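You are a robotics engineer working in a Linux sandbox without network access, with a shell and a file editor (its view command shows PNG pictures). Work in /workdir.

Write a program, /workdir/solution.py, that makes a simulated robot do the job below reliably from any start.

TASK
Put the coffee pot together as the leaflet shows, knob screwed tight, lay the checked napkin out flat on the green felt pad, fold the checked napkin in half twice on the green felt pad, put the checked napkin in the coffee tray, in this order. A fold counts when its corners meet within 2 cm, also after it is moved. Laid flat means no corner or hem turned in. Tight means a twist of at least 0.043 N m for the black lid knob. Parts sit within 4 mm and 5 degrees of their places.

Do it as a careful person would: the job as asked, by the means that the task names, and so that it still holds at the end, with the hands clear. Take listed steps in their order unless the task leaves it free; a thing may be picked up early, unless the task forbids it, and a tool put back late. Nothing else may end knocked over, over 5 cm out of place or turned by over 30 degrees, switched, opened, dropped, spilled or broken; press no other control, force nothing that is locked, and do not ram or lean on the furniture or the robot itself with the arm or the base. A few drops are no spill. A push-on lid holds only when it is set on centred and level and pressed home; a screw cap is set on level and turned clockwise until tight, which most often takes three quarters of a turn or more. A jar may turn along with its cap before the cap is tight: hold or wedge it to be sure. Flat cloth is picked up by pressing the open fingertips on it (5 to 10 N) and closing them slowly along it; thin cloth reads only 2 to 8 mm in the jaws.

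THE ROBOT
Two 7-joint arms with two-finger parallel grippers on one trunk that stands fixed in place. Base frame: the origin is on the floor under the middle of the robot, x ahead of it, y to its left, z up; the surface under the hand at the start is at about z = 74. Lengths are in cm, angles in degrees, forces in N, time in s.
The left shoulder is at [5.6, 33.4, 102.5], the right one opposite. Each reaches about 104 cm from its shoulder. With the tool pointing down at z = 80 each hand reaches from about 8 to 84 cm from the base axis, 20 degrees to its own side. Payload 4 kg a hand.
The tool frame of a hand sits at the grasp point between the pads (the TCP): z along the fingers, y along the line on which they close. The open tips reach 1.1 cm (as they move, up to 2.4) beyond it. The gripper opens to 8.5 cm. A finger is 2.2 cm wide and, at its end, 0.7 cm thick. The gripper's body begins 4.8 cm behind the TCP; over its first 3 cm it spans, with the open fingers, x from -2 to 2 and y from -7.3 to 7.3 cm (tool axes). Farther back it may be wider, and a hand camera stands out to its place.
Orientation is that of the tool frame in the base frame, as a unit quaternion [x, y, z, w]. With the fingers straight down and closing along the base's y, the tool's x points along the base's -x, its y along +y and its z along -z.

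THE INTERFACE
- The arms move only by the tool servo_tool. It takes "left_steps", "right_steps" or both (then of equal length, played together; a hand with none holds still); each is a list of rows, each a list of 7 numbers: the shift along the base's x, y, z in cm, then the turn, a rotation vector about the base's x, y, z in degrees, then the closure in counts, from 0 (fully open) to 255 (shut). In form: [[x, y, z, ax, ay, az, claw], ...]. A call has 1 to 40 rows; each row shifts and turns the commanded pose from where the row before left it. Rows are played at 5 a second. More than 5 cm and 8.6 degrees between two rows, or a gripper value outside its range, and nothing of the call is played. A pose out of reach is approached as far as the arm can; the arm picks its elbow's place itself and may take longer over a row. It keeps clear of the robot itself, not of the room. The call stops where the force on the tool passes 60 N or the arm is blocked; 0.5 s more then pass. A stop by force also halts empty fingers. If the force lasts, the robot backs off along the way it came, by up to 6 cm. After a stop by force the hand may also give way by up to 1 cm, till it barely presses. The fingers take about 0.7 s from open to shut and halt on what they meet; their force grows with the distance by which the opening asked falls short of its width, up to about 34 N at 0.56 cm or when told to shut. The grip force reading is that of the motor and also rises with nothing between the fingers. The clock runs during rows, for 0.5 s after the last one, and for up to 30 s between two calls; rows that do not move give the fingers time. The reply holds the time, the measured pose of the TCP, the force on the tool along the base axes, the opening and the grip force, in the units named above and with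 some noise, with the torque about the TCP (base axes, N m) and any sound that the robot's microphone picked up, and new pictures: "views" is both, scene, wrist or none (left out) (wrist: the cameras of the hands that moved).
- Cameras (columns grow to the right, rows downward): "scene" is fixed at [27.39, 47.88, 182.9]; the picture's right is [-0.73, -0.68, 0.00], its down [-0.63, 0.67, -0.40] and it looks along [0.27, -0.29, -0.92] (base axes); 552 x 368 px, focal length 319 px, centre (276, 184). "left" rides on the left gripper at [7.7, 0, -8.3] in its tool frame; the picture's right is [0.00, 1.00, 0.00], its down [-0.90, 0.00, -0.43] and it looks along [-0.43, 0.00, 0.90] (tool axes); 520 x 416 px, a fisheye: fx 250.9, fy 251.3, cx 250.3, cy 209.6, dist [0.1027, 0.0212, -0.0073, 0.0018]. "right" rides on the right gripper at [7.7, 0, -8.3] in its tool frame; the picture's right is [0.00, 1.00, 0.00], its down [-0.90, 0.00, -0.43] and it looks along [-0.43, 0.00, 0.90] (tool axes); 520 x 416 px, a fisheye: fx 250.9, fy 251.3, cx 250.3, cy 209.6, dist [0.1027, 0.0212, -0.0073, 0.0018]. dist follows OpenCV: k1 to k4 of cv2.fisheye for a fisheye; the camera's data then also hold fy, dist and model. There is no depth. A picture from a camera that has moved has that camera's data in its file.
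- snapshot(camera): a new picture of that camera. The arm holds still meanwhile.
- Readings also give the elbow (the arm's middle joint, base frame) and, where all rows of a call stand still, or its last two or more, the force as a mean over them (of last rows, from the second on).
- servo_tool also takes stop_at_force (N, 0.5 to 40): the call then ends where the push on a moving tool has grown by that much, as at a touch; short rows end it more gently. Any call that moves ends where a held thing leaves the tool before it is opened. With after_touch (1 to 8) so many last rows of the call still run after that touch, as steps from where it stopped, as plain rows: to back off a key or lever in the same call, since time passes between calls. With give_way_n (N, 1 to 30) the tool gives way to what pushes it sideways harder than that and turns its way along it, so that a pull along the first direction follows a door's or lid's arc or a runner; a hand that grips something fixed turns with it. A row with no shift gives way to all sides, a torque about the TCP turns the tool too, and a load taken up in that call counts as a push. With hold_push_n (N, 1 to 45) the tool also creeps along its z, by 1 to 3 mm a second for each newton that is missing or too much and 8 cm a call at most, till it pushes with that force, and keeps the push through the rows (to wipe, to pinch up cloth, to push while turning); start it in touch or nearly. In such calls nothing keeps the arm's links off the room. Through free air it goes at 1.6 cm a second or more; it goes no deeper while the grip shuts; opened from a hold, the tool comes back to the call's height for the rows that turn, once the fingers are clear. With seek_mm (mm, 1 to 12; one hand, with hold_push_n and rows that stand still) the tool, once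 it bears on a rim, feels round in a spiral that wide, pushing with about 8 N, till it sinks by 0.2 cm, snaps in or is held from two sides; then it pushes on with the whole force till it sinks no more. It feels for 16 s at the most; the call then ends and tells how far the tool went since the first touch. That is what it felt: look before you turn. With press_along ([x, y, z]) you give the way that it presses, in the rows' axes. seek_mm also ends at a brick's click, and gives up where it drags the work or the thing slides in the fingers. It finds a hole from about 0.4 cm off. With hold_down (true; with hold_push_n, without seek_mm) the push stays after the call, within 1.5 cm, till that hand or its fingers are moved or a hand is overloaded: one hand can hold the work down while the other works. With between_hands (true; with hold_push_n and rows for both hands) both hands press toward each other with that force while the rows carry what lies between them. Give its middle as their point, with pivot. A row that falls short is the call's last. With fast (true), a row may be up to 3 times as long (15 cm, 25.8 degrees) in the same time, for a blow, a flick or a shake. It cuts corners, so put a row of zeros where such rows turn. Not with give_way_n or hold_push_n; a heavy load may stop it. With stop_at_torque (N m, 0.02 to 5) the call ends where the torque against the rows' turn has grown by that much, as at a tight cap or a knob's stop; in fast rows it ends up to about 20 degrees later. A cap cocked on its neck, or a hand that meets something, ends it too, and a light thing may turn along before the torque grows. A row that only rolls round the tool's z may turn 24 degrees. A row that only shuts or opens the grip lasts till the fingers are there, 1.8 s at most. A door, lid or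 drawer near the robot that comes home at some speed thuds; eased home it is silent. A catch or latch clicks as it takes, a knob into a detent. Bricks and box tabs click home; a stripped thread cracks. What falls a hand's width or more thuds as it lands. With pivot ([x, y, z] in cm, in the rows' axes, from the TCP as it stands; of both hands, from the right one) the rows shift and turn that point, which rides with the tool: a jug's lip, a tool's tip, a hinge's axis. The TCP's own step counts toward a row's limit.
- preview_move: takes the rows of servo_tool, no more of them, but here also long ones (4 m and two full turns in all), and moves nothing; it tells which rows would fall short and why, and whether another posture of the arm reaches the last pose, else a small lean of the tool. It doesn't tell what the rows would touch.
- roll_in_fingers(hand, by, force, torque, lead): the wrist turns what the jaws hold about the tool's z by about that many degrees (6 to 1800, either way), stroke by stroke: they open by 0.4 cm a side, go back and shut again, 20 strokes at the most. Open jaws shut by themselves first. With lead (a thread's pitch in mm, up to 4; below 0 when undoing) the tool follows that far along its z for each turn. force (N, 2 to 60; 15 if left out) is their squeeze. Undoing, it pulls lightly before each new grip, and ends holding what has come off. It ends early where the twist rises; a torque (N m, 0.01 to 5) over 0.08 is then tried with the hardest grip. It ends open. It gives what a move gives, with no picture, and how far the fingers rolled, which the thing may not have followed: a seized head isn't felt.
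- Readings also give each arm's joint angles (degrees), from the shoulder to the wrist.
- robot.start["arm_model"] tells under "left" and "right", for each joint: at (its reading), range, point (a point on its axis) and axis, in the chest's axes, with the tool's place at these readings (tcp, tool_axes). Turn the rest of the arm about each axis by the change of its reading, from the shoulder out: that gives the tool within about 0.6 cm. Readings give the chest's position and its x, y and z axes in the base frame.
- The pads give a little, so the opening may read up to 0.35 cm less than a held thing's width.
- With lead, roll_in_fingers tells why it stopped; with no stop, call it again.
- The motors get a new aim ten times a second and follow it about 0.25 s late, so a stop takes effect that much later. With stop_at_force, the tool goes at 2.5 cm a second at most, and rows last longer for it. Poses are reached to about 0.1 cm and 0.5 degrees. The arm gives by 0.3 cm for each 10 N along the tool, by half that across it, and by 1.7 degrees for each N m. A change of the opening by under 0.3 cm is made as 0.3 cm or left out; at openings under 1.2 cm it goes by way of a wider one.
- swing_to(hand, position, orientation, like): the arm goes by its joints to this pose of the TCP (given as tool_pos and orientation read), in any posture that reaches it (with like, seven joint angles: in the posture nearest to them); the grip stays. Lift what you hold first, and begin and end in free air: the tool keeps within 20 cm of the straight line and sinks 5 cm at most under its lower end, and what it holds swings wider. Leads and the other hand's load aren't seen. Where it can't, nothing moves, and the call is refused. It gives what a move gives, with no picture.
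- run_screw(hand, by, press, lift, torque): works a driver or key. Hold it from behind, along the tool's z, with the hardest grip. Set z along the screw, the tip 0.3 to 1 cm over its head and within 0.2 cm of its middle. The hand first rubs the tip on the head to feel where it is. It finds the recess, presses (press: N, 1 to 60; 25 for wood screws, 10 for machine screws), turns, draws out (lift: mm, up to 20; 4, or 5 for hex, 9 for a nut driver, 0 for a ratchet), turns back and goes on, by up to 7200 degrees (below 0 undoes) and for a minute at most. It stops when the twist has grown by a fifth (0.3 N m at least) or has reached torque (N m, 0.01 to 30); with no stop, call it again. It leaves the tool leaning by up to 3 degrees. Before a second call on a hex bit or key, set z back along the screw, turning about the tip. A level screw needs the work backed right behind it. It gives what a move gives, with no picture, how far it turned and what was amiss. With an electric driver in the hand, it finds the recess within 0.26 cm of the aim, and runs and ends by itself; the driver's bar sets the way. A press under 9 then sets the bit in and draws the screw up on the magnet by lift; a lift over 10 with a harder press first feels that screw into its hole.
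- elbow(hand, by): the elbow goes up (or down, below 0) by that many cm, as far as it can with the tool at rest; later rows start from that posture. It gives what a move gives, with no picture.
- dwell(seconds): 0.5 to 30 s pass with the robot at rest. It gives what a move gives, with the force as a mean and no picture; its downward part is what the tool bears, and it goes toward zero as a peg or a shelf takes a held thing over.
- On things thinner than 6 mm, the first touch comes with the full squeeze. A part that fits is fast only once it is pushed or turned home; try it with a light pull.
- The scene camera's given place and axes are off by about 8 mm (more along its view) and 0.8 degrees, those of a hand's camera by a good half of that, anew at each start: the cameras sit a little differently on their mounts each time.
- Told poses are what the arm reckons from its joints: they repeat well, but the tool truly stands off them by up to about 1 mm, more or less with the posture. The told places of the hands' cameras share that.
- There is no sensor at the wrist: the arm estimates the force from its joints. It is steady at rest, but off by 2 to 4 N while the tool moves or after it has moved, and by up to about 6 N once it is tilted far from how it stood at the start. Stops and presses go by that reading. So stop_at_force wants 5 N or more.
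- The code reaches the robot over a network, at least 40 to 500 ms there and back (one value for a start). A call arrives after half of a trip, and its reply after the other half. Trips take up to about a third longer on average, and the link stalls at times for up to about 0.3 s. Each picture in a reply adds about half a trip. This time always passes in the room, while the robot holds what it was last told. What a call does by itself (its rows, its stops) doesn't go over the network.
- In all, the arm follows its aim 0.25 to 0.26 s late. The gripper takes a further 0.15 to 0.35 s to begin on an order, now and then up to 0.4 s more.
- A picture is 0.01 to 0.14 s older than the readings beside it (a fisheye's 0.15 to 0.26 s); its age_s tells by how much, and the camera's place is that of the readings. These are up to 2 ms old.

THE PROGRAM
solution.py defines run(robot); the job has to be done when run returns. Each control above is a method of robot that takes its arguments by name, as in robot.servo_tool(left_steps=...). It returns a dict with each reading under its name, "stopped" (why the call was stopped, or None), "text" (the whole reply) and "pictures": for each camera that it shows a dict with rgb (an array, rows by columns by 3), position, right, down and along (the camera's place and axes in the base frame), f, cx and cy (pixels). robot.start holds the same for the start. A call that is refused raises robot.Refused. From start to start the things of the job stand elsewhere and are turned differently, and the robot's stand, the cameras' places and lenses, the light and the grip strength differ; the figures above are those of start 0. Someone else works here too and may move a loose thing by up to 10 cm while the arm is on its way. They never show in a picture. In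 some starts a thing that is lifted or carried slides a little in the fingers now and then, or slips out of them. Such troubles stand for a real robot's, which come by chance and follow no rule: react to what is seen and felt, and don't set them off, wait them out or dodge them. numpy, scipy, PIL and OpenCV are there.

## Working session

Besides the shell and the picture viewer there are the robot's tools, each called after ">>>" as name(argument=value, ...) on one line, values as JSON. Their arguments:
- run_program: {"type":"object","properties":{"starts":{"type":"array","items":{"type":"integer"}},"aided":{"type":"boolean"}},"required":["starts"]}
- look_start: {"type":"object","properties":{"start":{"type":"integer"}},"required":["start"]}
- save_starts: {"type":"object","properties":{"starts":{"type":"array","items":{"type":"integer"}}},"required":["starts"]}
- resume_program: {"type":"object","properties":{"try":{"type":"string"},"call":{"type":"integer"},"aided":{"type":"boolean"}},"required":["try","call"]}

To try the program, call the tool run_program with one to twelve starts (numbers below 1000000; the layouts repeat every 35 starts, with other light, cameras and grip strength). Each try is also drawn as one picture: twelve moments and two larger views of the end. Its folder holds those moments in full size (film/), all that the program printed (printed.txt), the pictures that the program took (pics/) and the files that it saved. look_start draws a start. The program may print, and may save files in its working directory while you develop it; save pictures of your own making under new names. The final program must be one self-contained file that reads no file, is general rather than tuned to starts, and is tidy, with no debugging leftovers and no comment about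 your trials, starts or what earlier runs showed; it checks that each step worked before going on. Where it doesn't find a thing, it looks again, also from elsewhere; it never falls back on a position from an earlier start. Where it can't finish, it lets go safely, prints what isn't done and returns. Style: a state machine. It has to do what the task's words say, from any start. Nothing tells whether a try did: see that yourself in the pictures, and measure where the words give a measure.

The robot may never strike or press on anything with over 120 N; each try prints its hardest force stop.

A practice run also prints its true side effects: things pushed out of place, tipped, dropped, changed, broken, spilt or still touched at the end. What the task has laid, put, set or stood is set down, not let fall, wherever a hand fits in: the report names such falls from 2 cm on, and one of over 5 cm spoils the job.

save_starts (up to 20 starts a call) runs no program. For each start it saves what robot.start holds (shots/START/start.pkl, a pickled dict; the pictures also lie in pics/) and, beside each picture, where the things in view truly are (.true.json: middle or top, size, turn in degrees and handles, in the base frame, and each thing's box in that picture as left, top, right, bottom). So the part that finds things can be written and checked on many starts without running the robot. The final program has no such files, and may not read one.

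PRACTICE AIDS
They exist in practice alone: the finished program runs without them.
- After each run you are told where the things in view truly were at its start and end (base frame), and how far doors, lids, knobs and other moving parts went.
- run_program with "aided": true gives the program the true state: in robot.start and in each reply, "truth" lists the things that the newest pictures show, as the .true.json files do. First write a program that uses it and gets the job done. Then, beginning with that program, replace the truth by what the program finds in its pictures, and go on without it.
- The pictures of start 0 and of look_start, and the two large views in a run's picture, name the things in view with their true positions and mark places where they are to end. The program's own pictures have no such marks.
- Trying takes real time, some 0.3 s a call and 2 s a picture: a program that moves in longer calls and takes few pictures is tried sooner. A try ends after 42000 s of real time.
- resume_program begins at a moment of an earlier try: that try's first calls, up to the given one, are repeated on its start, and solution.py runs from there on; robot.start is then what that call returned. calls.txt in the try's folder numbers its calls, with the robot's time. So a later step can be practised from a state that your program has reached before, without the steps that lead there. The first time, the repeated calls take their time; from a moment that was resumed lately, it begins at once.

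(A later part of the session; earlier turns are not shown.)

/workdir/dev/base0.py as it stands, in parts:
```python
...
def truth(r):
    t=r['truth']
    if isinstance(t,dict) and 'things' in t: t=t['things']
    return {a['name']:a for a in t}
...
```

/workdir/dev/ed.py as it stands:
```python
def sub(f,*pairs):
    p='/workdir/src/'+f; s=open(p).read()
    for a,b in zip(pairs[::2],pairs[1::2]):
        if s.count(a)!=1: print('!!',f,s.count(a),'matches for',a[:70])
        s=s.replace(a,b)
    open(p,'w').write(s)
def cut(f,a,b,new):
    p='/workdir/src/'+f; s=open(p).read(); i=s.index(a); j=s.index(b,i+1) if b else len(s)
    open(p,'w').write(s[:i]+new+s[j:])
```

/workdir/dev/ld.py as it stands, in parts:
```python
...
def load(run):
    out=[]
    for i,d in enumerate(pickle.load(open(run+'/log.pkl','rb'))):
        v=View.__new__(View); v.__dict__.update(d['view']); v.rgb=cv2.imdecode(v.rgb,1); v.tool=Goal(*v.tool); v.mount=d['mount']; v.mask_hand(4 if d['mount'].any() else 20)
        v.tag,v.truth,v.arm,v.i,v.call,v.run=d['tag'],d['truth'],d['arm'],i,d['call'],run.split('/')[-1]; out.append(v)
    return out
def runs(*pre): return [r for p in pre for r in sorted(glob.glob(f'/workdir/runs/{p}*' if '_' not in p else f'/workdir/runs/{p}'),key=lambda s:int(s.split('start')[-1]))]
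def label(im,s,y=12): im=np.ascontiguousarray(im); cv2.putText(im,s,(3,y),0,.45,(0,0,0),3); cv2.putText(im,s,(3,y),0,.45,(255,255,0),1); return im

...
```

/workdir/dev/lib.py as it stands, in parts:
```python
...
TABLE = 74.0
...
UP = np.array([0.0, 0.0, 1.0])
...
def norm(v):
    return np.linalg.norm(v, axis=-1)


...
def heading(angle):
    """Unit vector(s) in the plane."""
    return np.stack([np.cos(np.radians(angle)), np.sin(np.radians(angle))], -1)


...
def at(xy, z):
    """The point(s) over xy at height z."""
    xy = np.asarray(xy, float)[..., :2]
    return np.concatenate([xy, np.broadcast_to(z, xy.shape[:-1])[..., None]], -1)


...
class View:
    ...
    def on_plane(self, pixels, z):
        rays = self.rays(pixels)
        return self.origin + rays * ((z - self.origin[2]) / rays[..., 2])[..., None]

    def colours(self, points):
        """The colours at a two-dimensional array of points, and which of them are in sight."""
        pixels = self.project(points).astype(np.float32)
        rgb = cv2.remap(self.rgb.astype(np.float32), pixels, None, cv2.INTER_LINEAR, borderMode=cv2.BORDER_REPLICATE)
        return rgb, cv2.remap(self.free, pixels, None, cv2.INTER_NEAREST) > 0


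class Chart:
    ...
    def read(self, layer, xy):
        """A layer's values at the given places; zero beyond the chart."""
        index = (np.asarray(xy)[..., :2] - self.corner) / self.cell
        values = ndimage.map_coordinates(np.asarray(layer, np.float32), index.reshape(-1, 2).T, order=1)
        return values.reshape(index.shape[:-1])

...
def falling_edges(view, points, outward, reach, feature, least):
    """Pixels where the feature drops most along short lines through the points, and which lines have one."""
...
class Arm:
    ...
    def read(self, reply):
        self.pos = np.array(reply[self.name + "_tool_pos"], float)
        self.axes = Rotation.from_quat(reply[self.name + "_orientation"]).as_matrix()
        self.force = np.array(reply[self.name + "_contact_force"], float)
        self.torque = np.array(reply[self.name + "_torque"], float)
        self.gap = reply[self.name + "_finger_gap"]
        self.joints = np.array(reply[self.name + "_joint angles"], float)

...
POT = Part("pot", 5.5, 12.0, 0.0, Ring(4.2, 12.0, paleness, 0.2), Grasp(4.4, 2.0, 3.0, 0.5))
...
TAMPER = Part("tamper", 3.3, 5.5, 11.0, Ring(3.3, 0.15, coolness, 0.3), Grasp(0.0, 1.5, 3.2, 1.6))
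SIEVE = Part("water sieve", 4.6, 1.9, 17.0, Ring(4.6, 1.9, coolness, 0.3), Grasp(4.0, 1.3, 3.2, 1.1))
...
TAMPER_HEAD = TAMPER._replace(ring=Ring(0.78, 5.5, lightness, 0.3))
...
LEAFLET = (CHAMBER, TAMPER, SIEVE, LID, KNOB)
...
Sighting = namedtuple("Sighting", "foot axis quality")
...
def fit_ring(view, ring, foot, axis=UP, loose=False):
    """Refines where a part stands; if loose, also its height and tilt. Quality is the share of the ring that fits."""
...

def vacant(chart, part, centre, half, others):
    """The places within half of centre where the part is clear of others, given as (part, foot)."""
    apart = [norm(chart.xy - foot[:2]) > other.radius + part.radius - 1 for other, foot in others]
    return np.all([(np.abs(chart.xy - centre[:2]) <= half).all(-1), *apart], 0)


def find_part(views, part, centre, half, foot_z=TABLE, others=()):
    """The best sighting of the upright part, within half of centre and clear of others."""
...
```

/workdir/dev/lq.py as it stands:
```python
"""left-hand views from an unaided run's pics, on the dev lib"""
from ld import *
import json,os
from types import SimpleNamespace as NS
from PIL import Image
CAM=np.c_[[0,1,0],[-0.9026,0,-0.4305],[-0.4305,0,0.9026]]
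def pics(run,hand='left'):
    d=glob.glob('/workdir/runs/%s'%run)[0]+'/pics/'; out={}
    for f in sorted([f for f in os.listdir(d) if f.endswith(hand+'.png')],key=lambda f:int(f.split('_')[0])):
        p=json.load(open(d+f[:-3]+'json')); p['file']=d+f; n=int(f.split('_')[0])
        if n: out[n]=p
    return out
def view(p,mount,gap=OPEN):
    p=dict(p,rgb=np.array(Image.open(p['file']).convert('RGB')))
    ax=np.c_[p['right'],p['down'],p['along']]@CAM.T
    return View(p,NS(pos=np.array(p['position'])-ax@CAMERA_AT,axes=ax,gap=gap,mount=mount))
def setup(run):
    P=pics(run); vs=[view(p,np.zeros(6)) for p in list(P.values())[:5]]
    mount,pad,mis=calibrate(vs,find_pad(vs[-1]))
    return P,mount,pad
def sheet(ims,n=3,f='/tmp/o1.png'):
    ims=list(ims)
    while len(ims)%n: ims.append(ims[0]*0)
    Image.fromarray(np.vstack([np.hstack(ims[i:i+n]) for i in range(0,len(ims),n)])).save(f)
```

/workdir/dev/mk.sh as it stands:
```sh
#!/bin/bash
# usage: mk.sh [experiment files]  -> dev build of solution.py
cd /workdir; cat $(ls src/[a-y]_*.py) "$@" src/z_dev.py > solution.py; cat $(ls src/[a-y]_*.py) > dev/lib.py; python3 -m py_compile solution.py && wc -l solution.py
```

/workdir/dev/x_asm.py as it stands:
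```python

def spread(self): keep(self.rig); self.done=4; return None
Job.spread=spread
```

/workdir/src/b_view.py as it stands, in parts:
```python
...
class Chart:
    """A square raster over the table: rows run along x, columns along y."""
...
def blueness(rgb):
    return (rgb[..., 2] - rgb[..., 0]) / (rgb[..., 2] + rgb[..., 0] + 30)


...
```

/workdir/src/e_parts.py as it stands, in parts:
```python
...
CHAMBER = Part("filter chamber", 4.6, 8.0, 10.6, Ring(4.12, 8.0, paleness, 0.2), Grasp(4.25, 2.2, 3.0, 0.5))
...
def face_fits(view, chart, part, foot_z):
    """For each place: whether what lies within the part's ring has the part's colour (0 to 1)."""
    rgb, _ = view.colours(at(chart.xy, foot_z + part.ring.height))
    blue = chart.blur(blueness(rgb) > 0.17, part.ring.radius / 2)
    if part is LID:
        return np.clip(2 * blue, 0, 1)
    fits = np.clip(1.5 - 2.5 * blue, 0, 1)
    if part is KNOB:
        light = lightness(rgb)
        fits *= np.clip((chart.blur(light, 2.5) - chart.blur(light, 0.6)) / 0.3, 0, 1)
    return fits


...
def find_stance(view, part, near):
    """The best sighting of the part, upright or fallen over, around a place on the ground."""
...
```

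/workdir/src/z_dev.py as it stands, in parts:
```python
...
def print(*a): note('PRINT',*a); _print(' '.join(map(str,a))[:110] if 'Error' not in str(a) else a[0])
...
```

View /tmp/o1.png

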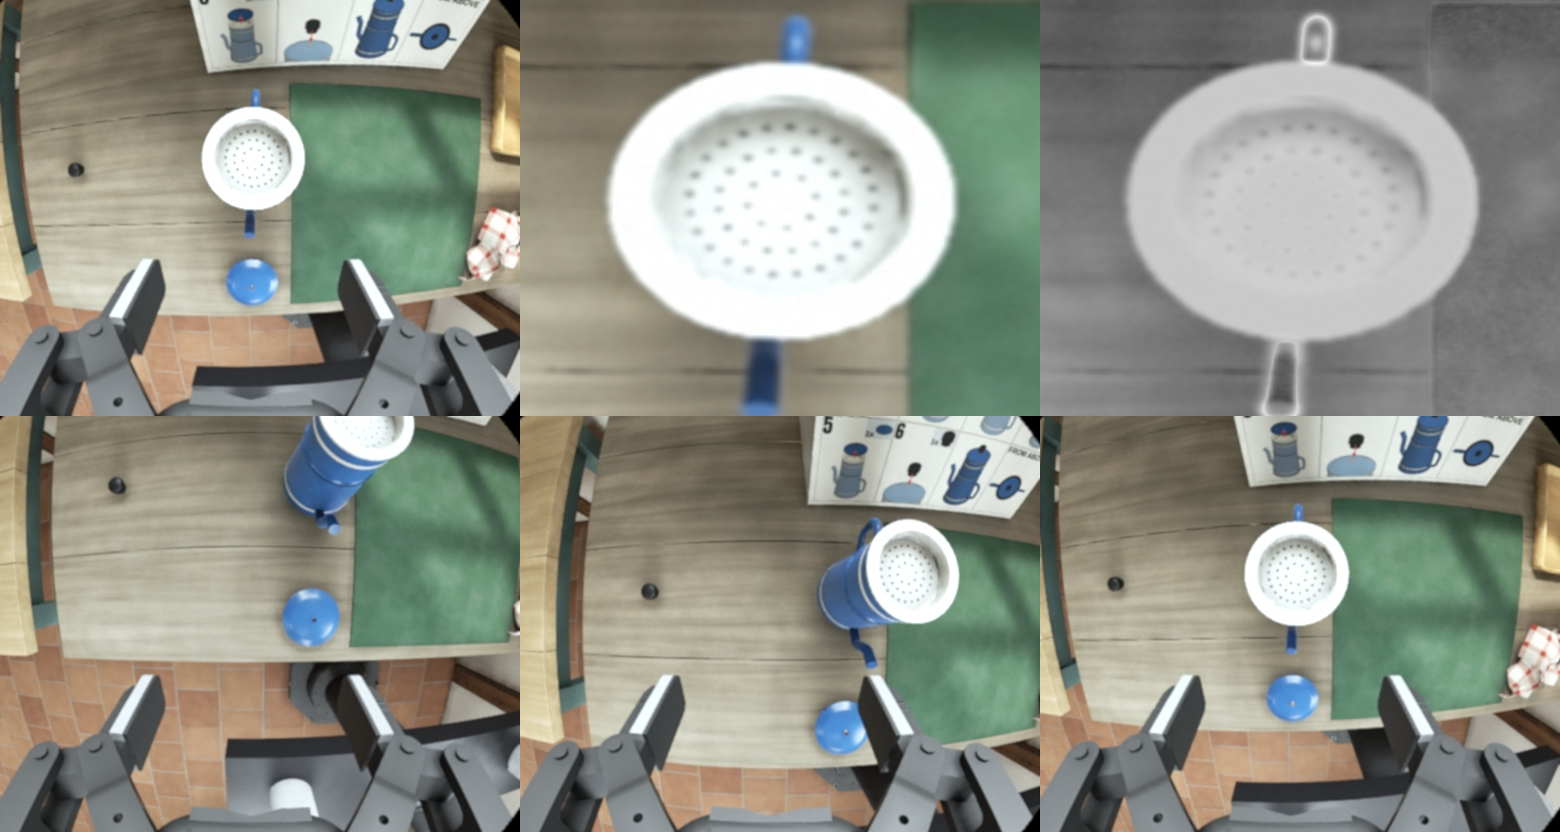

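```bash
cd /workdir/dev && grep -n "def falling_edges" -A22 ../src/b_view.py; grep -n "def lightness" -A22 ../src/b_view.py; grep -l "inspect water" ../runs/*/log.txt | cut -d/ -f3 | cut -d_ -f1 | uniq -c | tr '\n' ' '; cat > t_mg.py <<'EOF'
import re,glob,sys,collections,numpy as np
Q=collections.defaultdict(list)
for f in glob.glob('../runs/*/log.txt'):
    r=f.split('/')[2]
    if int(r[:3])<int(sys.argv[1]): continue
    for l in open(f):
        m=re.match(r'\[.*?\] (survey|closer|sight|inspect|below|atop) ?([a-z ]*?) ?\[.*?\] (-?[\d.]+)',l)
        if m: Q[m[1],m[2]].append((float(m[3]),r.replace('_start','/')))
for k in sorted(Q):
    q=sorted(Q[k]); print(k,len(q),'med',q[len(q)//2][0],'low',' '.join('%.2f'%a for a,_ in q[:14]))
EOF
python3 t_mg.py 80
```

```text
139:def falling_edges(view, points, outward, reach, feature, least):
140-    """Pixels where the feature drops most along short lines through the points, and which lines have one."""
141-    offsets = np.linspace(-reach, reach, 41)
142-    rgb, seen = view.colours(points[:, None] + offsets[:, None] * outward[:, None])
143-    pixel = norm(points.mean(0) - view.origin) / view.focal[0]
144-    sigma = max(0.8 * pixel / (offsets[1] - offsets[0]), 0.7)
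145-    drop = -2.5 * sigma * ndimage.gaussian_filter1d(feature(rgb), sigma, axis=1, order=1, mode="nearest")
146-    best = np.argmax(drop[:, 1:-1], 1) + 1
147-    before, top, after = (drop[np.arange(len(best)), best + k] for k in (-1, 0, 1))
148-    fine = best + np.clip(0.5 * (after - before) / np.maximum(2 * top - before - after, 1e-9), -1, 1)
149-    found = seen.all(1) & (top > least) & (top >= before) & (top >= after)
150-    return view.project(points + np.interp(fine, range(41), offsets)[:, None] * outward), found
114:def lightness(rgb):
115-    return np.log(rgb.mean(-1) + 15)
116-
117-
118-def blueness(rgb):
119-    return (rgb[..., 2] - rgb[..., 0]) / (rgb[..., 2] + rgb[..., 0] + 30)
120-
121-
122-def greenness(rgb):
123-    return (rgb[..., 1] - np.maximum(rgb[..., 0], rgb[..., 2] * 0.9)) / (rgb[..., 1] + 20)
124-
125-
126-def redness(rgb):
127-    return (rgb[..., 0] + rgb[..., 2] - 2 * rgb[..., 1]) / (rgb.sum(-1) + 45)
128-
129-
130-def yellowness(rgb):
131-    return (rgb[..., 1] - rgb[..., 2]) / (rgb[..., 1] + rgb[..., 2] + 30)
132-
133-
134-def largest(mask):
135-    labels, count = ndimage.label(mask)
136-    return labels == 1 + np.argmax(np.bincount(labels.ravel(), minlength=2)[1:]) if count else mask
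      1 020       6 021       8 022       9 096       8 097      12 099       5 101      12 102      11 103       6 104      12 106       3 118 ('atop', '') 20 med 0.08 low 0.02 0.03 0.03 0.03 0.06 0.06 0.06 0.07 0.07 0.07 0.08 0.08 0.09 0.09
('below', '') 541 med 0.61 low 0.12 0.13 0.23 0.23 0.25 0.27 0.27 0.28 0.31 0.32 0.33 0.34 0.35 0.35
('closer', 'filter chamber') 9 med 0.65 low 0.04 0.05 0.61 0.64 0.65 0.65 0.68 0.69 0.73
('closer', 'pot') 9 med 0.65 low 0.39 0.49 0.51 0.62 0.65 0.65 0.79 0.84 0.84
('closer', 'tamper') 3 med 0.71 low 0.70 0.71 0.72
('inspect', 'filter chamber') 94 med 0.67 low 0.01 0.02 0.02 0.02 0.06 0.55 0.57 0.58 0.61 0.61 0.62 0.63 0.64 0.64
('inspect', 'knob') 79 med 0.55 low 0.00 0.26 0.28 0.29 0.32 0.32 0.36 0.37 0.39 0.39 0.42 0.44 0.45 0.45
('inspect', 'lid') 81 med 0.65 low 0.35 0.44 0.45 0.49 0.50 0.50 0.50 0.51 0.51 0.52 0.53 0.54 0.55 0.55
('inspect', 'tamper') 99 med 0.84 low 0.13 0.65 0.67 0.68 0.68 0.68 0.70 0.70 0.70 0.71 0.71 0.72 0.73 0.74
('inspect', 'water sieve') 78 med 0.8 low 0.31 0.40 0.41 0.43 0.47 0.51 0.51 0.56 0.66 0.66 0.67 0.67 0.67 0.70
('sight', 'filter chamber') 290 med 0.57 low 0.00 0.00 0.00 0.01 0.01 0.02 0.02 0.04 0.22 0.22 0.22 0.23 0.24 0.25
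('sight', 'knob') 216 med 0.48 low 0.21 0.23 0.23 0.23 0.23 0.24 0.24 0.24 0.25 0.25 0.25 0.26 0.26 0.26
('sight', 'lid') 165 med 0.72 low 0.00 0.13 0.27 0.35 0.41 0.43 0.43 0.45 0.46 0.46 0.47 0.49 0.53 0.53
('sight', 'pot') 128 med 0.6 low 0.00 0.03 0.04 0.04 0.29 0.29 0.30 0.43 0.44 0.49 0.49 0.50 0.52 0.53
('sight', 'tamper') 194 med 0.64 low 0.00 0.00 0.02 0.49 0.53 0.54 0.55 0.55 0.55 0.56 0.56 0.56 0.56 0.56
('sight', 'water sieve') 234 med 0.7 low 0.02 0.02 0.04 0.04 0.32 0.36 0.36 0.38 0.40 0.40 0.41 0.42 0.43 0.43
('survey', 'filter chamber') 141 med 0.57 low 0.05 0.06 0.06 0.07 0.08 0.08 0.08 0.09 0.09 0.13 0.13 0.14 0.15 0.16
('survey', 'knob') 204 med 0.57 low 0.28 0.35 0.39 0.39 0.40 0.41 0.41 0.41 0.42 0.43 0.43 0.43 0.43 0.43
('survey', 'lid') 212 med 0.74 low 0.46 0.48 0.49 0.50 0.51 0.53 0.54 0.56 0.57 0.58 0.59 0.59 0.60 0.60
('survey', 'pot') 247 med 0.55 low 0.02 0.02 0.02 0.02 0.03 0.03 0.03 0.03 0.04 0.04 0.04 0.05 0.23 0.25
('survey', 'tamper') 146 med 0.75 low 0.29 0.34 0.36 0.40 0.43 0.45 0.51 0.51 0.53 0.53 0.54 0.55 0.55 0.55
('survey', 'water sieve') 192 med 0.84 low 0.11 0.12 0.12 0.12 0.13 0.13 0.14 0.14 0.14 0.14 0.15 0.16 0.17 0.18
```

```bash
cd /workdir/dev && cat > t_sw.py <<'EOF'
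from lq import *
from multiprocessing import Pool
N={'pot':'blue enamel pot','filter chamber':'filter chamber','tamper':'coffee tamper','water sieve':'water sieve','lid':'enamel lid','knob':'black lid knob'}
import re
PARTS={p.name:p for p in (POT,)+LEAFLET}
def cases(r):
    V=load(r); out=[]; last=None; top=POT
    for l in open(r+'/log.txt'):
        m=re.search(r' pic (\d+) ',l)
        if m: last=V[int(m[1])]
        m=re.match(r'\[.*?\] (sight|inspect|below) ?([a-z ]*?) ?\[.*?\] (-?[\d.]+)',l)
        if not m: continue
        part=PARTS[m[2]] if m[2] else top
        t=last.truth.get(N[part.name])
        if t is None or t['tilt']>3: continue
        foot=np.array(t['centre'])-part.height/2*UP
        if part is POT: foot[:2]+=0.3*heading(t['yaw'])
        if m[1]=='inspect':
            if abs(foot[2]-TABLE-part.seat)>0.3: continue
            foot[2]=TABLE+part.seat
            if part is not TAMPER: top=part
        elif m[1]=='sight': foot[2]=TABLE
        out.append((m[1],part.name,last,foot,float(m[3])))
    return out
if __name__=='__main__':
    with Pool(2) as p: D=sum(p.map(cases,[r for r in runs(*sys.argv[1:]) if 'inspect' in open(r+'/log.txt').read()],1),[])
    P,m,pad=setup('117_start27')
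    for k in (114,123): v=view(P[k],m); v.run='117_start27'; v.i=k; D.append(('inspect',SIEVE.name,v,np.array([65.2,30.7,91.]),0.16))
    pickle.dump(D,open('/tmp/sw.pkl','wb')); print(len(D))
EOF
time python3 t_sw.py 096 097 099 101 102 103 104 106 118; ls -la /tmp/sw.pkl; free -g | head -2
```

```text
2037
-rw-r--r-- 1 agent agent 1768026592 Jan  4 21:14 /tmp/sw.pkl
               total        used        free      shared  buff/cache   available
Mem:               3           0           3           0           0           3
real	0m21.975s
user	0m30.069s
sys	0m5.134s
```

```bash
cd /workdir/dev && rm -f /tmp/sw.pkl; grep -n "fit_ring(\|loose" ../src/*.py | cut -c1-150; cat > t_sw2.py <<'EOF'
from t_sw import *
def free(view,ring,foot):
    state=np.zeros(3); px=norm(foot+ring.height*UP-view.origin)/view.focal[0]; tol=max(0.12,1.3*px); outward=at(heading(np.arange(0,360,4)),0)
    for reach in (4*tol,2.5*tol):
        points=foot+at(state[:2],ring.height)+(ring.radius+state[2])*outward
        pixels,found=falling_edges(view,points,outward,reach,ring.feature,0.04)
        if found.sum()<15: return state,0,px
        hits=view.on_plane(pixels[found],foot[2]+ring.height)[:,:2]-foot[:2]
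        fit=least_squares(lambda s:np.r_[norm(hits-s[:2])-ring.radius-s[2],0.01*s],state,loss='soft_l1',f_scale=0.03); state=fit.x
        q=(abs(fit.fun[:-3])<tol).sum()/max(view.colours(points[None])[1].sum(),30)
    return state,q,px
def work(r):
    out=[]
    if r=='27':
        P,m,pad=setup('117_start27'); v=view(P[114],m); v.run='117_start27'; v.i=114; C=[('inspect',SIEVE.name,v,np.array([65.2,30.7,91.]),0.16)]
    else: C=cases(r)
    for kind,name,v,foot,q in C:
        part=TAMPER_HEAD if (kind,name)==('inspect','tamper') else PARTS[name]
        s,q2,px=free(v,part.ring,foot); o=fit_ring(v,part.ring,foot)
        out.append((kind,name,v.run,v.i,q,o.quality,q2,s[2],px,norm(o.foot-foot),norm(s[:2])))
    return out
if __name__=='__main__':
    with Pool(2) as p: D=sum(p.map(work,['27']+[r for r in runs(*sys.argv[1:]) if 'inspect' in open(r+'/log.txt').read()],1),[])
    pickle.dump(D,open('/tmp/sw.pkl','wb')); print(D[0])
    for k in sorted({d[:2] for d in D}):
        A=np.array([d[4:] for d in D if d[:2]==k and d[4]>0.1]); pc=lambda c,p:np.percentile(c,p)
        print('%-8s%-15s'%k,len(A),'fit',pc(A[:,1],[0,5,50]),'free',pc(A[:,2],[0,5,50]),'swell',pc(A[:,3],[0,2,50,98,100]),'px %.2f'%np.median(A[:,4]),'err',pc(A[:,5],[50,98]),pc(A[:,6],[50,98]))
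EOF
time python3 t_sw2.py 096 097 099 101 102 103 104 106 118
```

```text
../src/e_parts.py:87:def fit_ring(view, ring, foot, axis=UP, loose=False):
../src/e_parts.py:88:    """Refines where a part stands; if loose, also its height and tilt. Quality is the share of the ring that fits."""
../src/e_parts.py:97:    stiffness = np.array([0.03, 0.03, 0.03, 0.3, 0.3] if loose else [0.01, 0.01, 30, 300, 300])
../src/e_parts.py:135:        sighting = fit_ring(view, part.ring, at(place, foot_z))
../src/m_job.py:287:        """Finds the pot and the loose parts; where one is missing, it looks again, and over the pad as well."""
../src/m_job.py:504:        middle, loose = bearing(arm.outward(grip)), KNOB.grasp.width + 1.7
../src/m_job.py:506:            rig.travel(arm, Goal(grip + 2.5 * UP, attitude(middle), loose))
../src/m_job.py:508:            rig.grip(arm, loose)
../src/o_fold.py:116:        """Turns the piece clockwise, which brings its loose corners to the near right."""
../src/o_fold.py:162:        Where the two ends differ in width, the loose corners of a folded piece, on the right, are the ones to meet.
('inspect', 'water sieve', '117_start27', 114, 0.16, np.float64(0.2), np.float64(1.0), np.float64(0.1388650959362374), np.float64(0.09084821771410855), np.float64(0.131289553016059), np.float64(0.14541859225892972))
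below   filter chamber  228 fit [0.44 0.7  1.  ] free [0.8 0.9 1. ] swell [-0.02  0.01  0.05  0.11  0.12] px 0.06 err [0.13 0.52] [0.13 0.51]
below   lid             83 fit [0.43 0.47 0.88] free [0.81 0.86 0.92] swell [-0.02 -0.01  0.06  0.13  0.14] px 0.07 err [0.11 0.35] [0.11 0.36]
below   pot             89 fit [0.72 0.76 0.86] free [0.72 0.76 0.87] swell [-0.04 -0.03  0.03  0.07  0.09] px 0.08 err [0.13 0.41] [0.12 0.38]
below   water sieve     78 fit [0.36 0.45 0.9 ] free [0.87 0.88 0.94] swell [0.01 0.03 0.07 0.14 0.15] px 0.06 err [0.12 0.35] [0.11 0.36]
inspect filter chamber  86 fit [0.89 0.99 1.  ] free [1. 1. 1.] swell [-0.01  0.01  0.04  0.08  0.1 ] px 0.09 err [0.1 0.3] [0.1 0.3]
inspect knob            78 fit [0.59 0.67 0.96] free [0.58 0.67 0.97] swell [-0.03 -0.03  0.01  0.03  0.03] px 0.10 err [0.1  0.26] [0.1  0.26]
inspect lid             81 fit [0.47 0.69 0.88] free [0.84 0.88 0.94] swell [-0.03 -0.01  0.06  0.11  0.14] px 0.10 err [0.11 0.28] [0.1  0.29]
inspect tamper          88 fit [0.81 0.88 1.  ] free [0.78 0.85 1.  ] swell [-0.01 -0.01  0.03  0.06  0.07] px 0.10 err [0.12 0.31] [0.12 0.31]
inspect water sieve     79 fit [0.2  0.58 0.96] free [0.96 0.97 0.99] swell [0.02 0.04 0.08 0.13 0.14] px 0.09 err [0.1  0.28] [0.11 0.29]
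sight   filter chamber  242 fit [0.48 0.72 0.97] free [0.69 0.89 0.98] swell [-0.05 -0.02  0.04  0.11  0.14] px 0.06 err [0.13 0.35] [0.13 0.35]
sight   knob            209 fit [0.43 0.49 0.87] free [0.43 0.54 0.86] swell [-0.08 -0.02  0.02  0.13  0.15] px 0.06 err [0.15 0.31] [0.15 0.3 ]
sight   lid             164 fit [0.27 0.7  0.97] free [0.9  0.94 1.  ] swell [-0.04 -0.03  0.05  0.13  0.14] px 0.06 err [0.11 0.31] [0.11 0.32]
sight   pot             120 fit [0.52 0.89 0.99] free [0.69 0.96 1.  ] swell [-0.01 -0.01  0.04  0.08  0.12] px 0.09 err [0.11 0.28] [0.11 0.3 ]
sight   tamper          171 fit [0.75 0.82 0.88] free [0.8  0.82 0.87] swell [-0.06 -0.04  0.    0.05  0.05] px 0.07 err [0.14 0.34] [0.14 0.34]
sight   water sieve     222 fit [0.42 0.61 0.93] free [0.89 0.92 0.99] swell [-0.02 -0.    0.07  0.15  0.18] px 0.06 err [0.13 0.44] [0.13 0.44]
real	0m25.510s
user	0m46.482s
sys	0m2.193s
```

```bash
cd /workdir && cp dev/lib.py dev/lib_old.py && python3 - <<'EOF'
import sys
sys.path.insert(0,'/workdir/dev')
from ed import *
cut('e_parts.py','def fit_ring(','def vacant(','''def fit_ring(view, ring, foot):
    """Refines where an upright part stands. Quality is the share of the ring that fits; glare may widen it a little."""
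    def misfit(circle, edge):
        return np.r_[norm(edge - circle[:2]) - circle[2], 0.01 * (circle[:2] - foot[:2])]

    level, outward = foot[2] + ring.height, at(heading(np.arange(0, 360, 4)), 0)
    tolerance = max(0.12, 1.3 * norm(at(foot, level) - view.origin) / view.focal[0])
    circle, bounds = at(foot, ring.radius + 0.05), (at(foot - 2, ring.radius), at(foot + 2, ring.radius + 0.12))
    for reach in (4 * tolerance, 2.5 * tolerance):
        points = at(circle, level) + circle[2] * outward
        pixels, found = falling_edges(view, points, outward, reach, ring.feature, 0.04)
        if found.sum() < 15:
            return Sighting(foot, UP, 0.0)
        edge = view.on_plane(pixels[found], level)[:, :2]
        circle = least_squares(misfit, circle, args=(edge,), bounds=bounds, loss="soft_l1", f_scale=0.03).x
    fitting = np.abs(misfit(circle, edge)[:-2]) < tolerance
    return Sighting(at(circle, foot[2]), UP, fitting.sum() / max(view.colours(points[None])[1].sum(), 30))


''')
EOF
dev/mk.sh dev/x_asm.py; cd dev; cat > t_sw3.py <<'EOF'
from t_sw import *
import lib_old
OLD={p.name:p for p in (lib_old.POT,)+lib_old.LEAFLET}
def work(r):
    out=[]; rng=np.random.default_rng(0)
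    if r=='27':
        P,m,pad=setup('117_start27'); v=view(P[114],m); v.run='117_start27'; v.i=114; C=[('inspect',SIEVE.name,v,np.array([65.2,30.7,91.]),0.16)]
    else: C=cases(r)
    for kind,name,v,foot,q in C:
        if q<0.1: continue
        res=[]
        for L,PP in ((lib_old,OLD),(lib,PARTS)):
            part=L.TAMPER_HEAD if (kind,name)==('inspect','tamper') else PP[name]
            s=L.find_part([v],part,foot,2,foot[2])
            f=L.find_part([v],part,foot,11,foot[2],[(part,foot)])   # best wrong place
            low=L.find_part([v],part,foot,2,foot[2]-1.2) if kind=='inspect' else f
            res+=[s.quality,norm(s.foot-foot),f.quality,low.quality]
        out.append((kind,name,v.run,v.i,*res))
    return out
if __name__=='__main__':
    with Pool(2) as p: D=sum(p.map(work,['27']+[r for r in runs(*sys.argv[1:]) if 'inspect' in open(r+'/log.txt').read()],1),[])
    pickle.dump(D,open('/tmp/sw.pkl','wb')); print(D[0])
    for k in sorted({d[:2] for d in D}):
        A=np.array([d[4:] for d in D if d[:2]==k]); pc=lambda c,p:np.percentile(A[:,c],p)
        print('%-8s%-15s'%k,len(A),'q',pc(0,[0,3,50]),pc(4,[0,3,50]),'err',pc(1,[50,98]),pc(5,[50,98]),'wrong',pc(2,[90,100]),pc(6,[90,100]),'low',pc(3,[90,100]),pc(7,[90,100]))
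EOF
time python3 t_sw3.py 099 101 102 103 104 106 118
```

```text
2226 solution.py
('inspect', 'water sieve', '117_start27', 114, np.float64(0.12284567621019152), np.float64(0.15325778722258068), np.float64(0.03283502045011339), np.float64(0.13254603544871013), np.float64(0.789722204208374), np.float64(0.14708828141075136), np.float64(0.03824671826503948), np.float64(0.16094875733057656))
below   filter chamber  136 q [0.23 0.36 0.65] [0.43 0.49 0.65] err [0.13 0.53] [0.13 0.52] wrong [0.07 0.12] [0.07 0.11] low [0.07 0.12] [0.07 0.11]
below   lid             64 q [0.31 0.33 0.65] [0.52 0.56 0.67] err [0.11 0.34] [0.11 0.35] wrong [0.02 0.06] [0.02 0.06] low [0.02 0.06] [0.02 0.06]
below   pot             65 q [0.35 0.37 0.53] [0.36 0.42 0.51] err [0.13 0.4 ] [0.12 0.39] wrong [0.03 0.07] [0.03 0.07] low [0.03 0.07] [0.03 0.07]
below   water sieve     61 q [0.28 0.31 0.71] [0.59 0.62 0.75] err [0.12 0.37] [0.12 0.37] wrong [0.08 0.14] [0.09 0.13] low [0.08 0.14] [0.09 0.13]
inspect filter chamber  63 q [0.56 0.61 0.68] [0.61 0.62 0.68] err [0.11 0.31] [0.11 0.31] wrong [0.04 0.05] [0.04 0.05] low [0.14 0.15] [0.26 0.39]
inspect knob            62 q [0.26 0.28 0.55] [0.27 0.28 0.55] err [0.1  0.26] [0.1  0.26] wrong [0.16 0.22] [0.19 0.24] low [0.52 0.57] [0.55 0.6 ]
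inspect lid             64 q [0.35 0.49 0.66] [0.6  0.61 0.7 ] err [0.11 0.26] [0.1  0.29] wrong [0.01 0.02] [0.01 0.02] low [0.23 0.27] [0.43 0.59]
inspect tamper          64 q [0.65 0.68 0.84] [0.63 0.69 0.85] err [0.12 0.32] [0.12 0.32] wrong [0.37 0.46] [0.38 0.49] low [0.87 0.88] [0.87 0.88]
inspect water sieve     62 q [0.12 0.4  0.81] [0.72 0.76 0.83] err [0.11 0.29] [0.12 0.29] wrong [0.09 0.14] [0.09 0.17] low [0.15 0.18] [0.17 0.25]
sight   filter chamber  197 q [0.22 0.35 0.62] [0.26 0.44 0.62] err [0.13 0.36] [0.13 0.36] wrong [0.06 0.12] [0.06 0.12] low [0.06 0.12] [0.06 0.12]
sight   knob            178 q [0.23 0.24 0.51] [0.22 0.25 0.51] err [0.14 0.37] [0.12 0.35] wrong [0.13 0.31] [0.13 0.32] low [0.13 0.31] [0.13 0.32]
sight   lid             128 q [0.15 0.42 0.73] [0.61 0.67 0.74] err [0.1  0.33] [0.11 0.33] wrong [0. 0.] [0. 0.] low [0. 0.] [0. 0.]
sight   pot             90 q [0.3  0.47 0.61] [0.34 0.51 0.62] err [0.12 0.29] [0.11 0.29] wrong [0.04 0.06] [0.04 0.06] low [0.04 0.06] [0.04 0.06]
sight   tamper          123 q [0.49 0.56 0.65] [0.48 0.55 0.65] err [0.14 0.36] [0.14 0.36] wrong [0.1 0.2] [0.11 0.19] low [0.1 0.2] [0.11 0.19]
sight   water sieve     138 q [0.32 0.42 0.71] [0.6  0.65 0.73] err [0.13 0.46] [0.13 0.46] wrong [0.07 0.11] [0.07 0.13] low [0.07 0.11] [0.07 0.13]
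real	2m4.147s
user	4m0.198s
sys	0m1.743s
```

```bash
cd /workdir/dev && cat > t_sw4.py <<'EOF'
from t_sw import *
D=pickle.load(open('/tmp/sw.pkl','rb')); ims=[]
for k,n in ((('sight','knob'),8),(('inspect','knob'),3),(('sight','filter chamber'),3),(('sight','pot'),1)):
    for d in sorted([d for d in D if d[:2]==k],key=lambda d:d[8])[:n]:
        v=load('../runs/'+d[2])[d[3]]
        ims.append(label(cv2.resize(v.rgb[40:,70:446],(300,300)),'%s %s %.2f %s'%(d[2][-3:],k[1][:6],d[8],v.tag[:18])))
sheet(ims,5)
EOF
python3 t_sw4.py
```

```text
(no output)
```

View /tmp/o1.png

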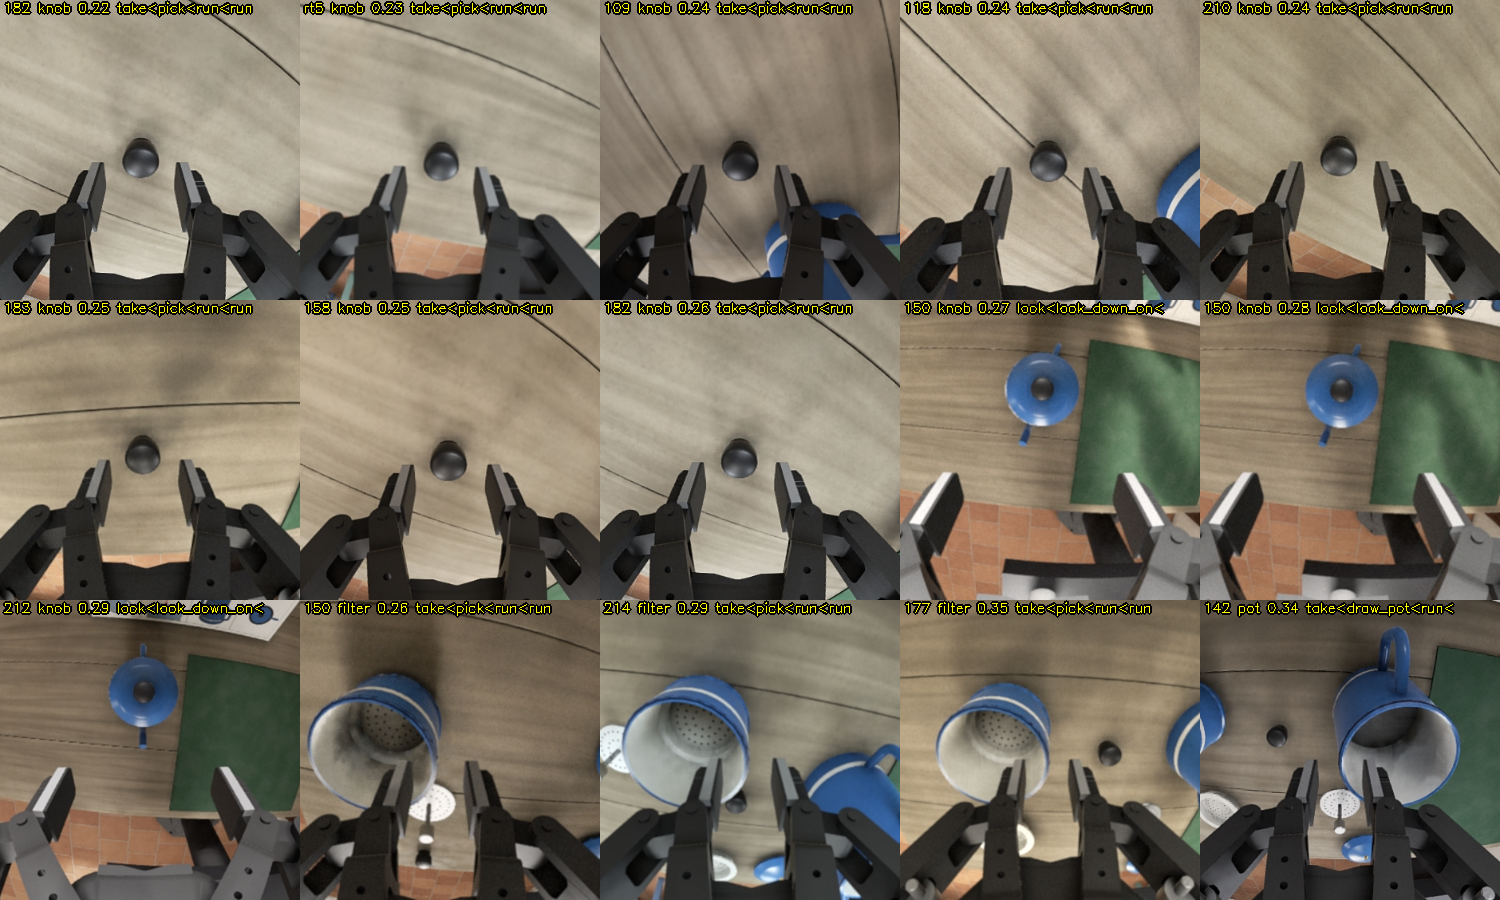

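```bash
cd /workdir/dev && cat > t_sw5.py <<'EOF'
from t_sw import *
def work(r):
    out=[]
    for kind,name,v,foot,q in cases(r):
        if q<0.1: continue
        if kind=='inspect' and name!='knob' or (name=='pot' and 'measure' in v.tag):
            nxt=LEAFLET[((POT,)+LEAFLET).index(PARTS[name])]
            s=find_part([v],TAMPER_HEAD if nxt is TAMPER else nxt,foot,2,TABLE+nxt.seat); out.append((nxt.name,s.quality,norm((s.foot-foot)[:2])))
        if kind=='sight':
            for a in (0,120,240):
                f=foot+at(6*heading(a),0); s=find_part([v],PARTS[name],f,3,f[2]); out.append(('gone '+name,s.quality,norm(s.foot-f)))
    return out
if __name__=='__main__':
    with Pool(2) as p: D=sum(p.map(work,[r for r in runs(*sys.argv[1:]) if 'inspect' in open(r+'/log.txt').read()],1),[])
    for k in sorted({d[0] for d in D}):
        A=np.array([d[1:] for d in D if d[0]==k]); m=A[:,1]<.65
        print(k,len(A),np.percentile(A[:,0],[50,95,100]),m.sum(),A[m,0].max(initial=0).round(2))
EOF
python3 t_sw5.py 099 101 102 103 104 106 118; ls ../runs/117_start22/pics | grep left.png | sed 's/_left.png//' | tr '\n' ' '; sed -n 40,110p ../runs/117_start22/calls.txt | awk '{printf "%s:%.0f:%s ", $1,$2,substr($4,1,2)}'
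```

```text
filter chamber 84 [0.02 0.04 0.06] 0 0.0
gone filter chamber 591 [0.01 0.04 0.07] 1 0.02
gone knob 534 [0.   0.01 0.14] 23 0.02
gone lid 384 [0.   0.03 0.04] 0 0.0
gone pot 270 [0.03 0.04 0.06] 4 0.03
gone tamper 369 [0.03 0.06 0.11] 7 0.04
gone water sieve 414 [0.02 0.05 0.11] 2 0.03
knob 64 [0. 0. 0.] 0 0.0
lid 61 [0. 0. 0.] 59 0.0
tamper 63 [0.17 0.24 0.27] 3 0.17
water sieve 64 [0.3  0.5  0.54] 61 0.54
000 027 029 032 034 037 039 042 044 047 049 052 054 058 066 069 071 074 076 079 081 090 092 094 097 099 102 104 112 115 117 119 122 124 126 134 137 139 141 143 146 148 156 158 160 162 165 167 169 177 179 181 184 186 188 190 198 200 202 205 207 209 211 40:83:sn 41:85:se 42:85:sn 43:87:se 44:88:se 45:88:sn 46:90:se 47:92:se 48:93:se 49:94:se 50:96:se 51:99:se 52:99:sn 53:101:se 54:101:sn 55:103:se 56:103:sn 57:106:se 58:106:sn 59:112:se 60:112:sn 61:117:se 62:117:sn 63:120:se 64:120:sn 65:124:se 66:125:se 67:126:se 68:128:se 69:129:se 70:132:se 71:133:sn 72:135:se 73:135:sn 74:137:se 75:137:sn 76:140:se 77:140:sn 78:145:se 79:145:sn 80:150:se 81:151:sn 82:153:se 83:154:sn 84:158:se 85:159:se 86:160:se 87:161:se 88:162:se 89:166:se 90:166:sn 91:168:se 92:168:sn 93:170:se 94:170:sn 95:174:se 96:174:sn 97:180:se 98:180:sn 99:185:se 100:185:sn 101:188:se 102:188:sn 103:192:se 104:193:se 105:195:se 106:196:se 107:197:se 108:201:se 109:201:sn 110:203:se 
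```

```bash
cd /workdir && python3 - <<'EOF'
import sys
sys.path.insert(0,'/workdir/dev')
from ed import *
sub('e_parts.py','''    fits = np.clip(1.5 - 2.5 * blue, 0, 1)
''','''    fits = np.clip(1.5 - 2.5 * blue, 0, 1)
    if part is SIEVE:
        brim = np.abs(norm(Chart((0, 0), part.radius, chart.cell).xy) - 4.25) < 0.12  # blue on the bare chamber
        fits *= np.clip(1.3 - 3 * cv2.filter2D(np.float32(blueness(rgb) > 0.12), -1, brim / brim.sum()), 0, 1)
''')
EOF
dev/mk.sh dev/x_asm.py; grep -n "class Chart" -A32 src/b_view.py; cd dev; sed -i "s/        if kind=='sight':/        if 0:/" t_sw5.py; python3 t_sw5.py 099 101 102 103 104 106 118; sed -i "s/        if q<0.1: continue/        if q<0.1 or name!=SIEVE.name: continue/" t_sw3.py; python3 t_sw3.py 099 101 102 103 104 106 118 | tail -3
```

```text
2229 solution.py
85:class Chart:
86-    """A square raster over the table: rows run along x, columns along y."""
87-
88-    def __init__(self, centre, half, cell):
89-        self.cell = cell
90-        self.corner = np.asarray(centre, float)[:2] - half
91-        self.xy = self.place(np.moveaxis(np.indices((int(2 * half / cell) + 1,) * 2), 0, -1))
92-
93-    def place(self, index):
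94-        return self.corner + np.asarray(index) * self.cell
95-
96-    def read(self, layer, xy):
97-        """A layer's values at the given places; zero beyond the chart."""
98-        index = (np.asarray(xy)[..., :2] - self.corner) / self.cell
99-        values = ndimage.map_coordinates(np.asarray(layer, np.float32), index.reshape(-1, 2).T, order=1)
100-        return values.reshape(index.shape[:-1])
101-
102-    def blur(self, layer, sigma):
103-        return cv2.GaussianBlur(np.asarray(layer, np.float32), (0, 0), sigma / self.cell)
104-
105-    def depth(self, mask):
106-        """How far inside the mask each cell lies."""
107-        return self.cell * cv2.distanceTransform(mask.astype(np.uint8), cv2.DIST_L2, 5)
108-
109-    def peak(self, layer):
110-        index = np.unravel_index(np.argmax(layer), layer.shape)
111-        return self.place(index), float(layer[index])
112-
113-
114-def lightness(rgb):
115-    return np.log(rgb.mean(-1) + 15)
116-
117-
filter chamber 84 [0.02 0.04 0.06] 0 0.0
knob 64 [0. 0. 0.] 0 0.0
lid 61 [0. 0. 0.] 59 0.0
tamper 63 [0.17 0.24 0.27] 3 0.17
water sieve 64 [0.16 0.25 0.28] 58 0.28
below   water sieve     61 q [0.28 0.31 0.71] [0.59 0.62 0.75] err [0.12 0.37] [0.12 0.37] wrong [0.08 0.14] [0.08 0.13] low [0.08 0.14] [0.08 0.13]
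inspect water sieve     62 q [0.12 0.4  0.81] [0.72 0.76 0.83] err [0.11 0.29] [0.12 0.29] wrong [0.09 0.14] [0.09 0.17] low [0.15 0.18] [0.17 0.25]
sight   water sieve     138 q [0.32 0.42 0.71] [0.6  0.65 0.73] err [0.13 0.46] [0.13 0.46] wrong [0.07 0.11] [0.07 0.11] low [0.07 0.11] [0.07 0.11]
```

```bash
cd /workdir && sed -i 's/np.clip(1.3 - 3 \* cv2.filter2D(np.float32(blueness(rgb) > 0.12)/np.clip(1.4 - 8 * cv2.filter2D(np.float32(blueness(rgb) > 0.12)/' src/e_parts.py && dev/mk.sh dev/x_asm.py; cd dev; python3 t_sw5.py 099 101 102 103 104 106 118 | tail -1;  python3 t_sw3.py 099 101 102 103 104 106 118 | tail -3; cat > t_22.py <<'EOF'
from lq import *
P,m,pad=setup('117_start22')
ks=(54,58,66,76,79,81)
v=view(P[81],m); print(find_stance(v,CHAMBER,np.array([75.7,51,74.])))
sheet([label(view(P[k],m).rgb,str(k)) for k in ks])
EOF
python3 t_22.py
```

```text
2229 solution.py
water sieve 64 [0.05 0.1  0.2 ] 54 0.2
below   water sieve     61 q [0.28 0.31 0.71] [0.59 0.62 0.75] err [0.12 0.37] [0.12 0.37] wrong [0.08 0.14] [0.07 0.13] low [0.08 0.14] [0.07 0.13]
inspect water sieve     62 q [0.12 0.4  0.81] [0.72 0.76 0.83] err [0.11 0.29] [0.12 0.29] wrong [0.09 0.14] [0.09 0.17] low [0.15 0.18] [0.17 0.25]
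sight   water sieve     138 q [0.32 0.42 0.71] [0.6  0.65 0.73] err [0.13 0.46] [0.13 0.46] wrong [0.07 0.11] [0.07 0.11] low [0.07 0.11] [0.07 0.11]
Sighting(foot=array([74.7 , 47.08, 78.73]), axis=array([ 0.24,  0.97, -0.03]), quality=0.953009307384491)
```

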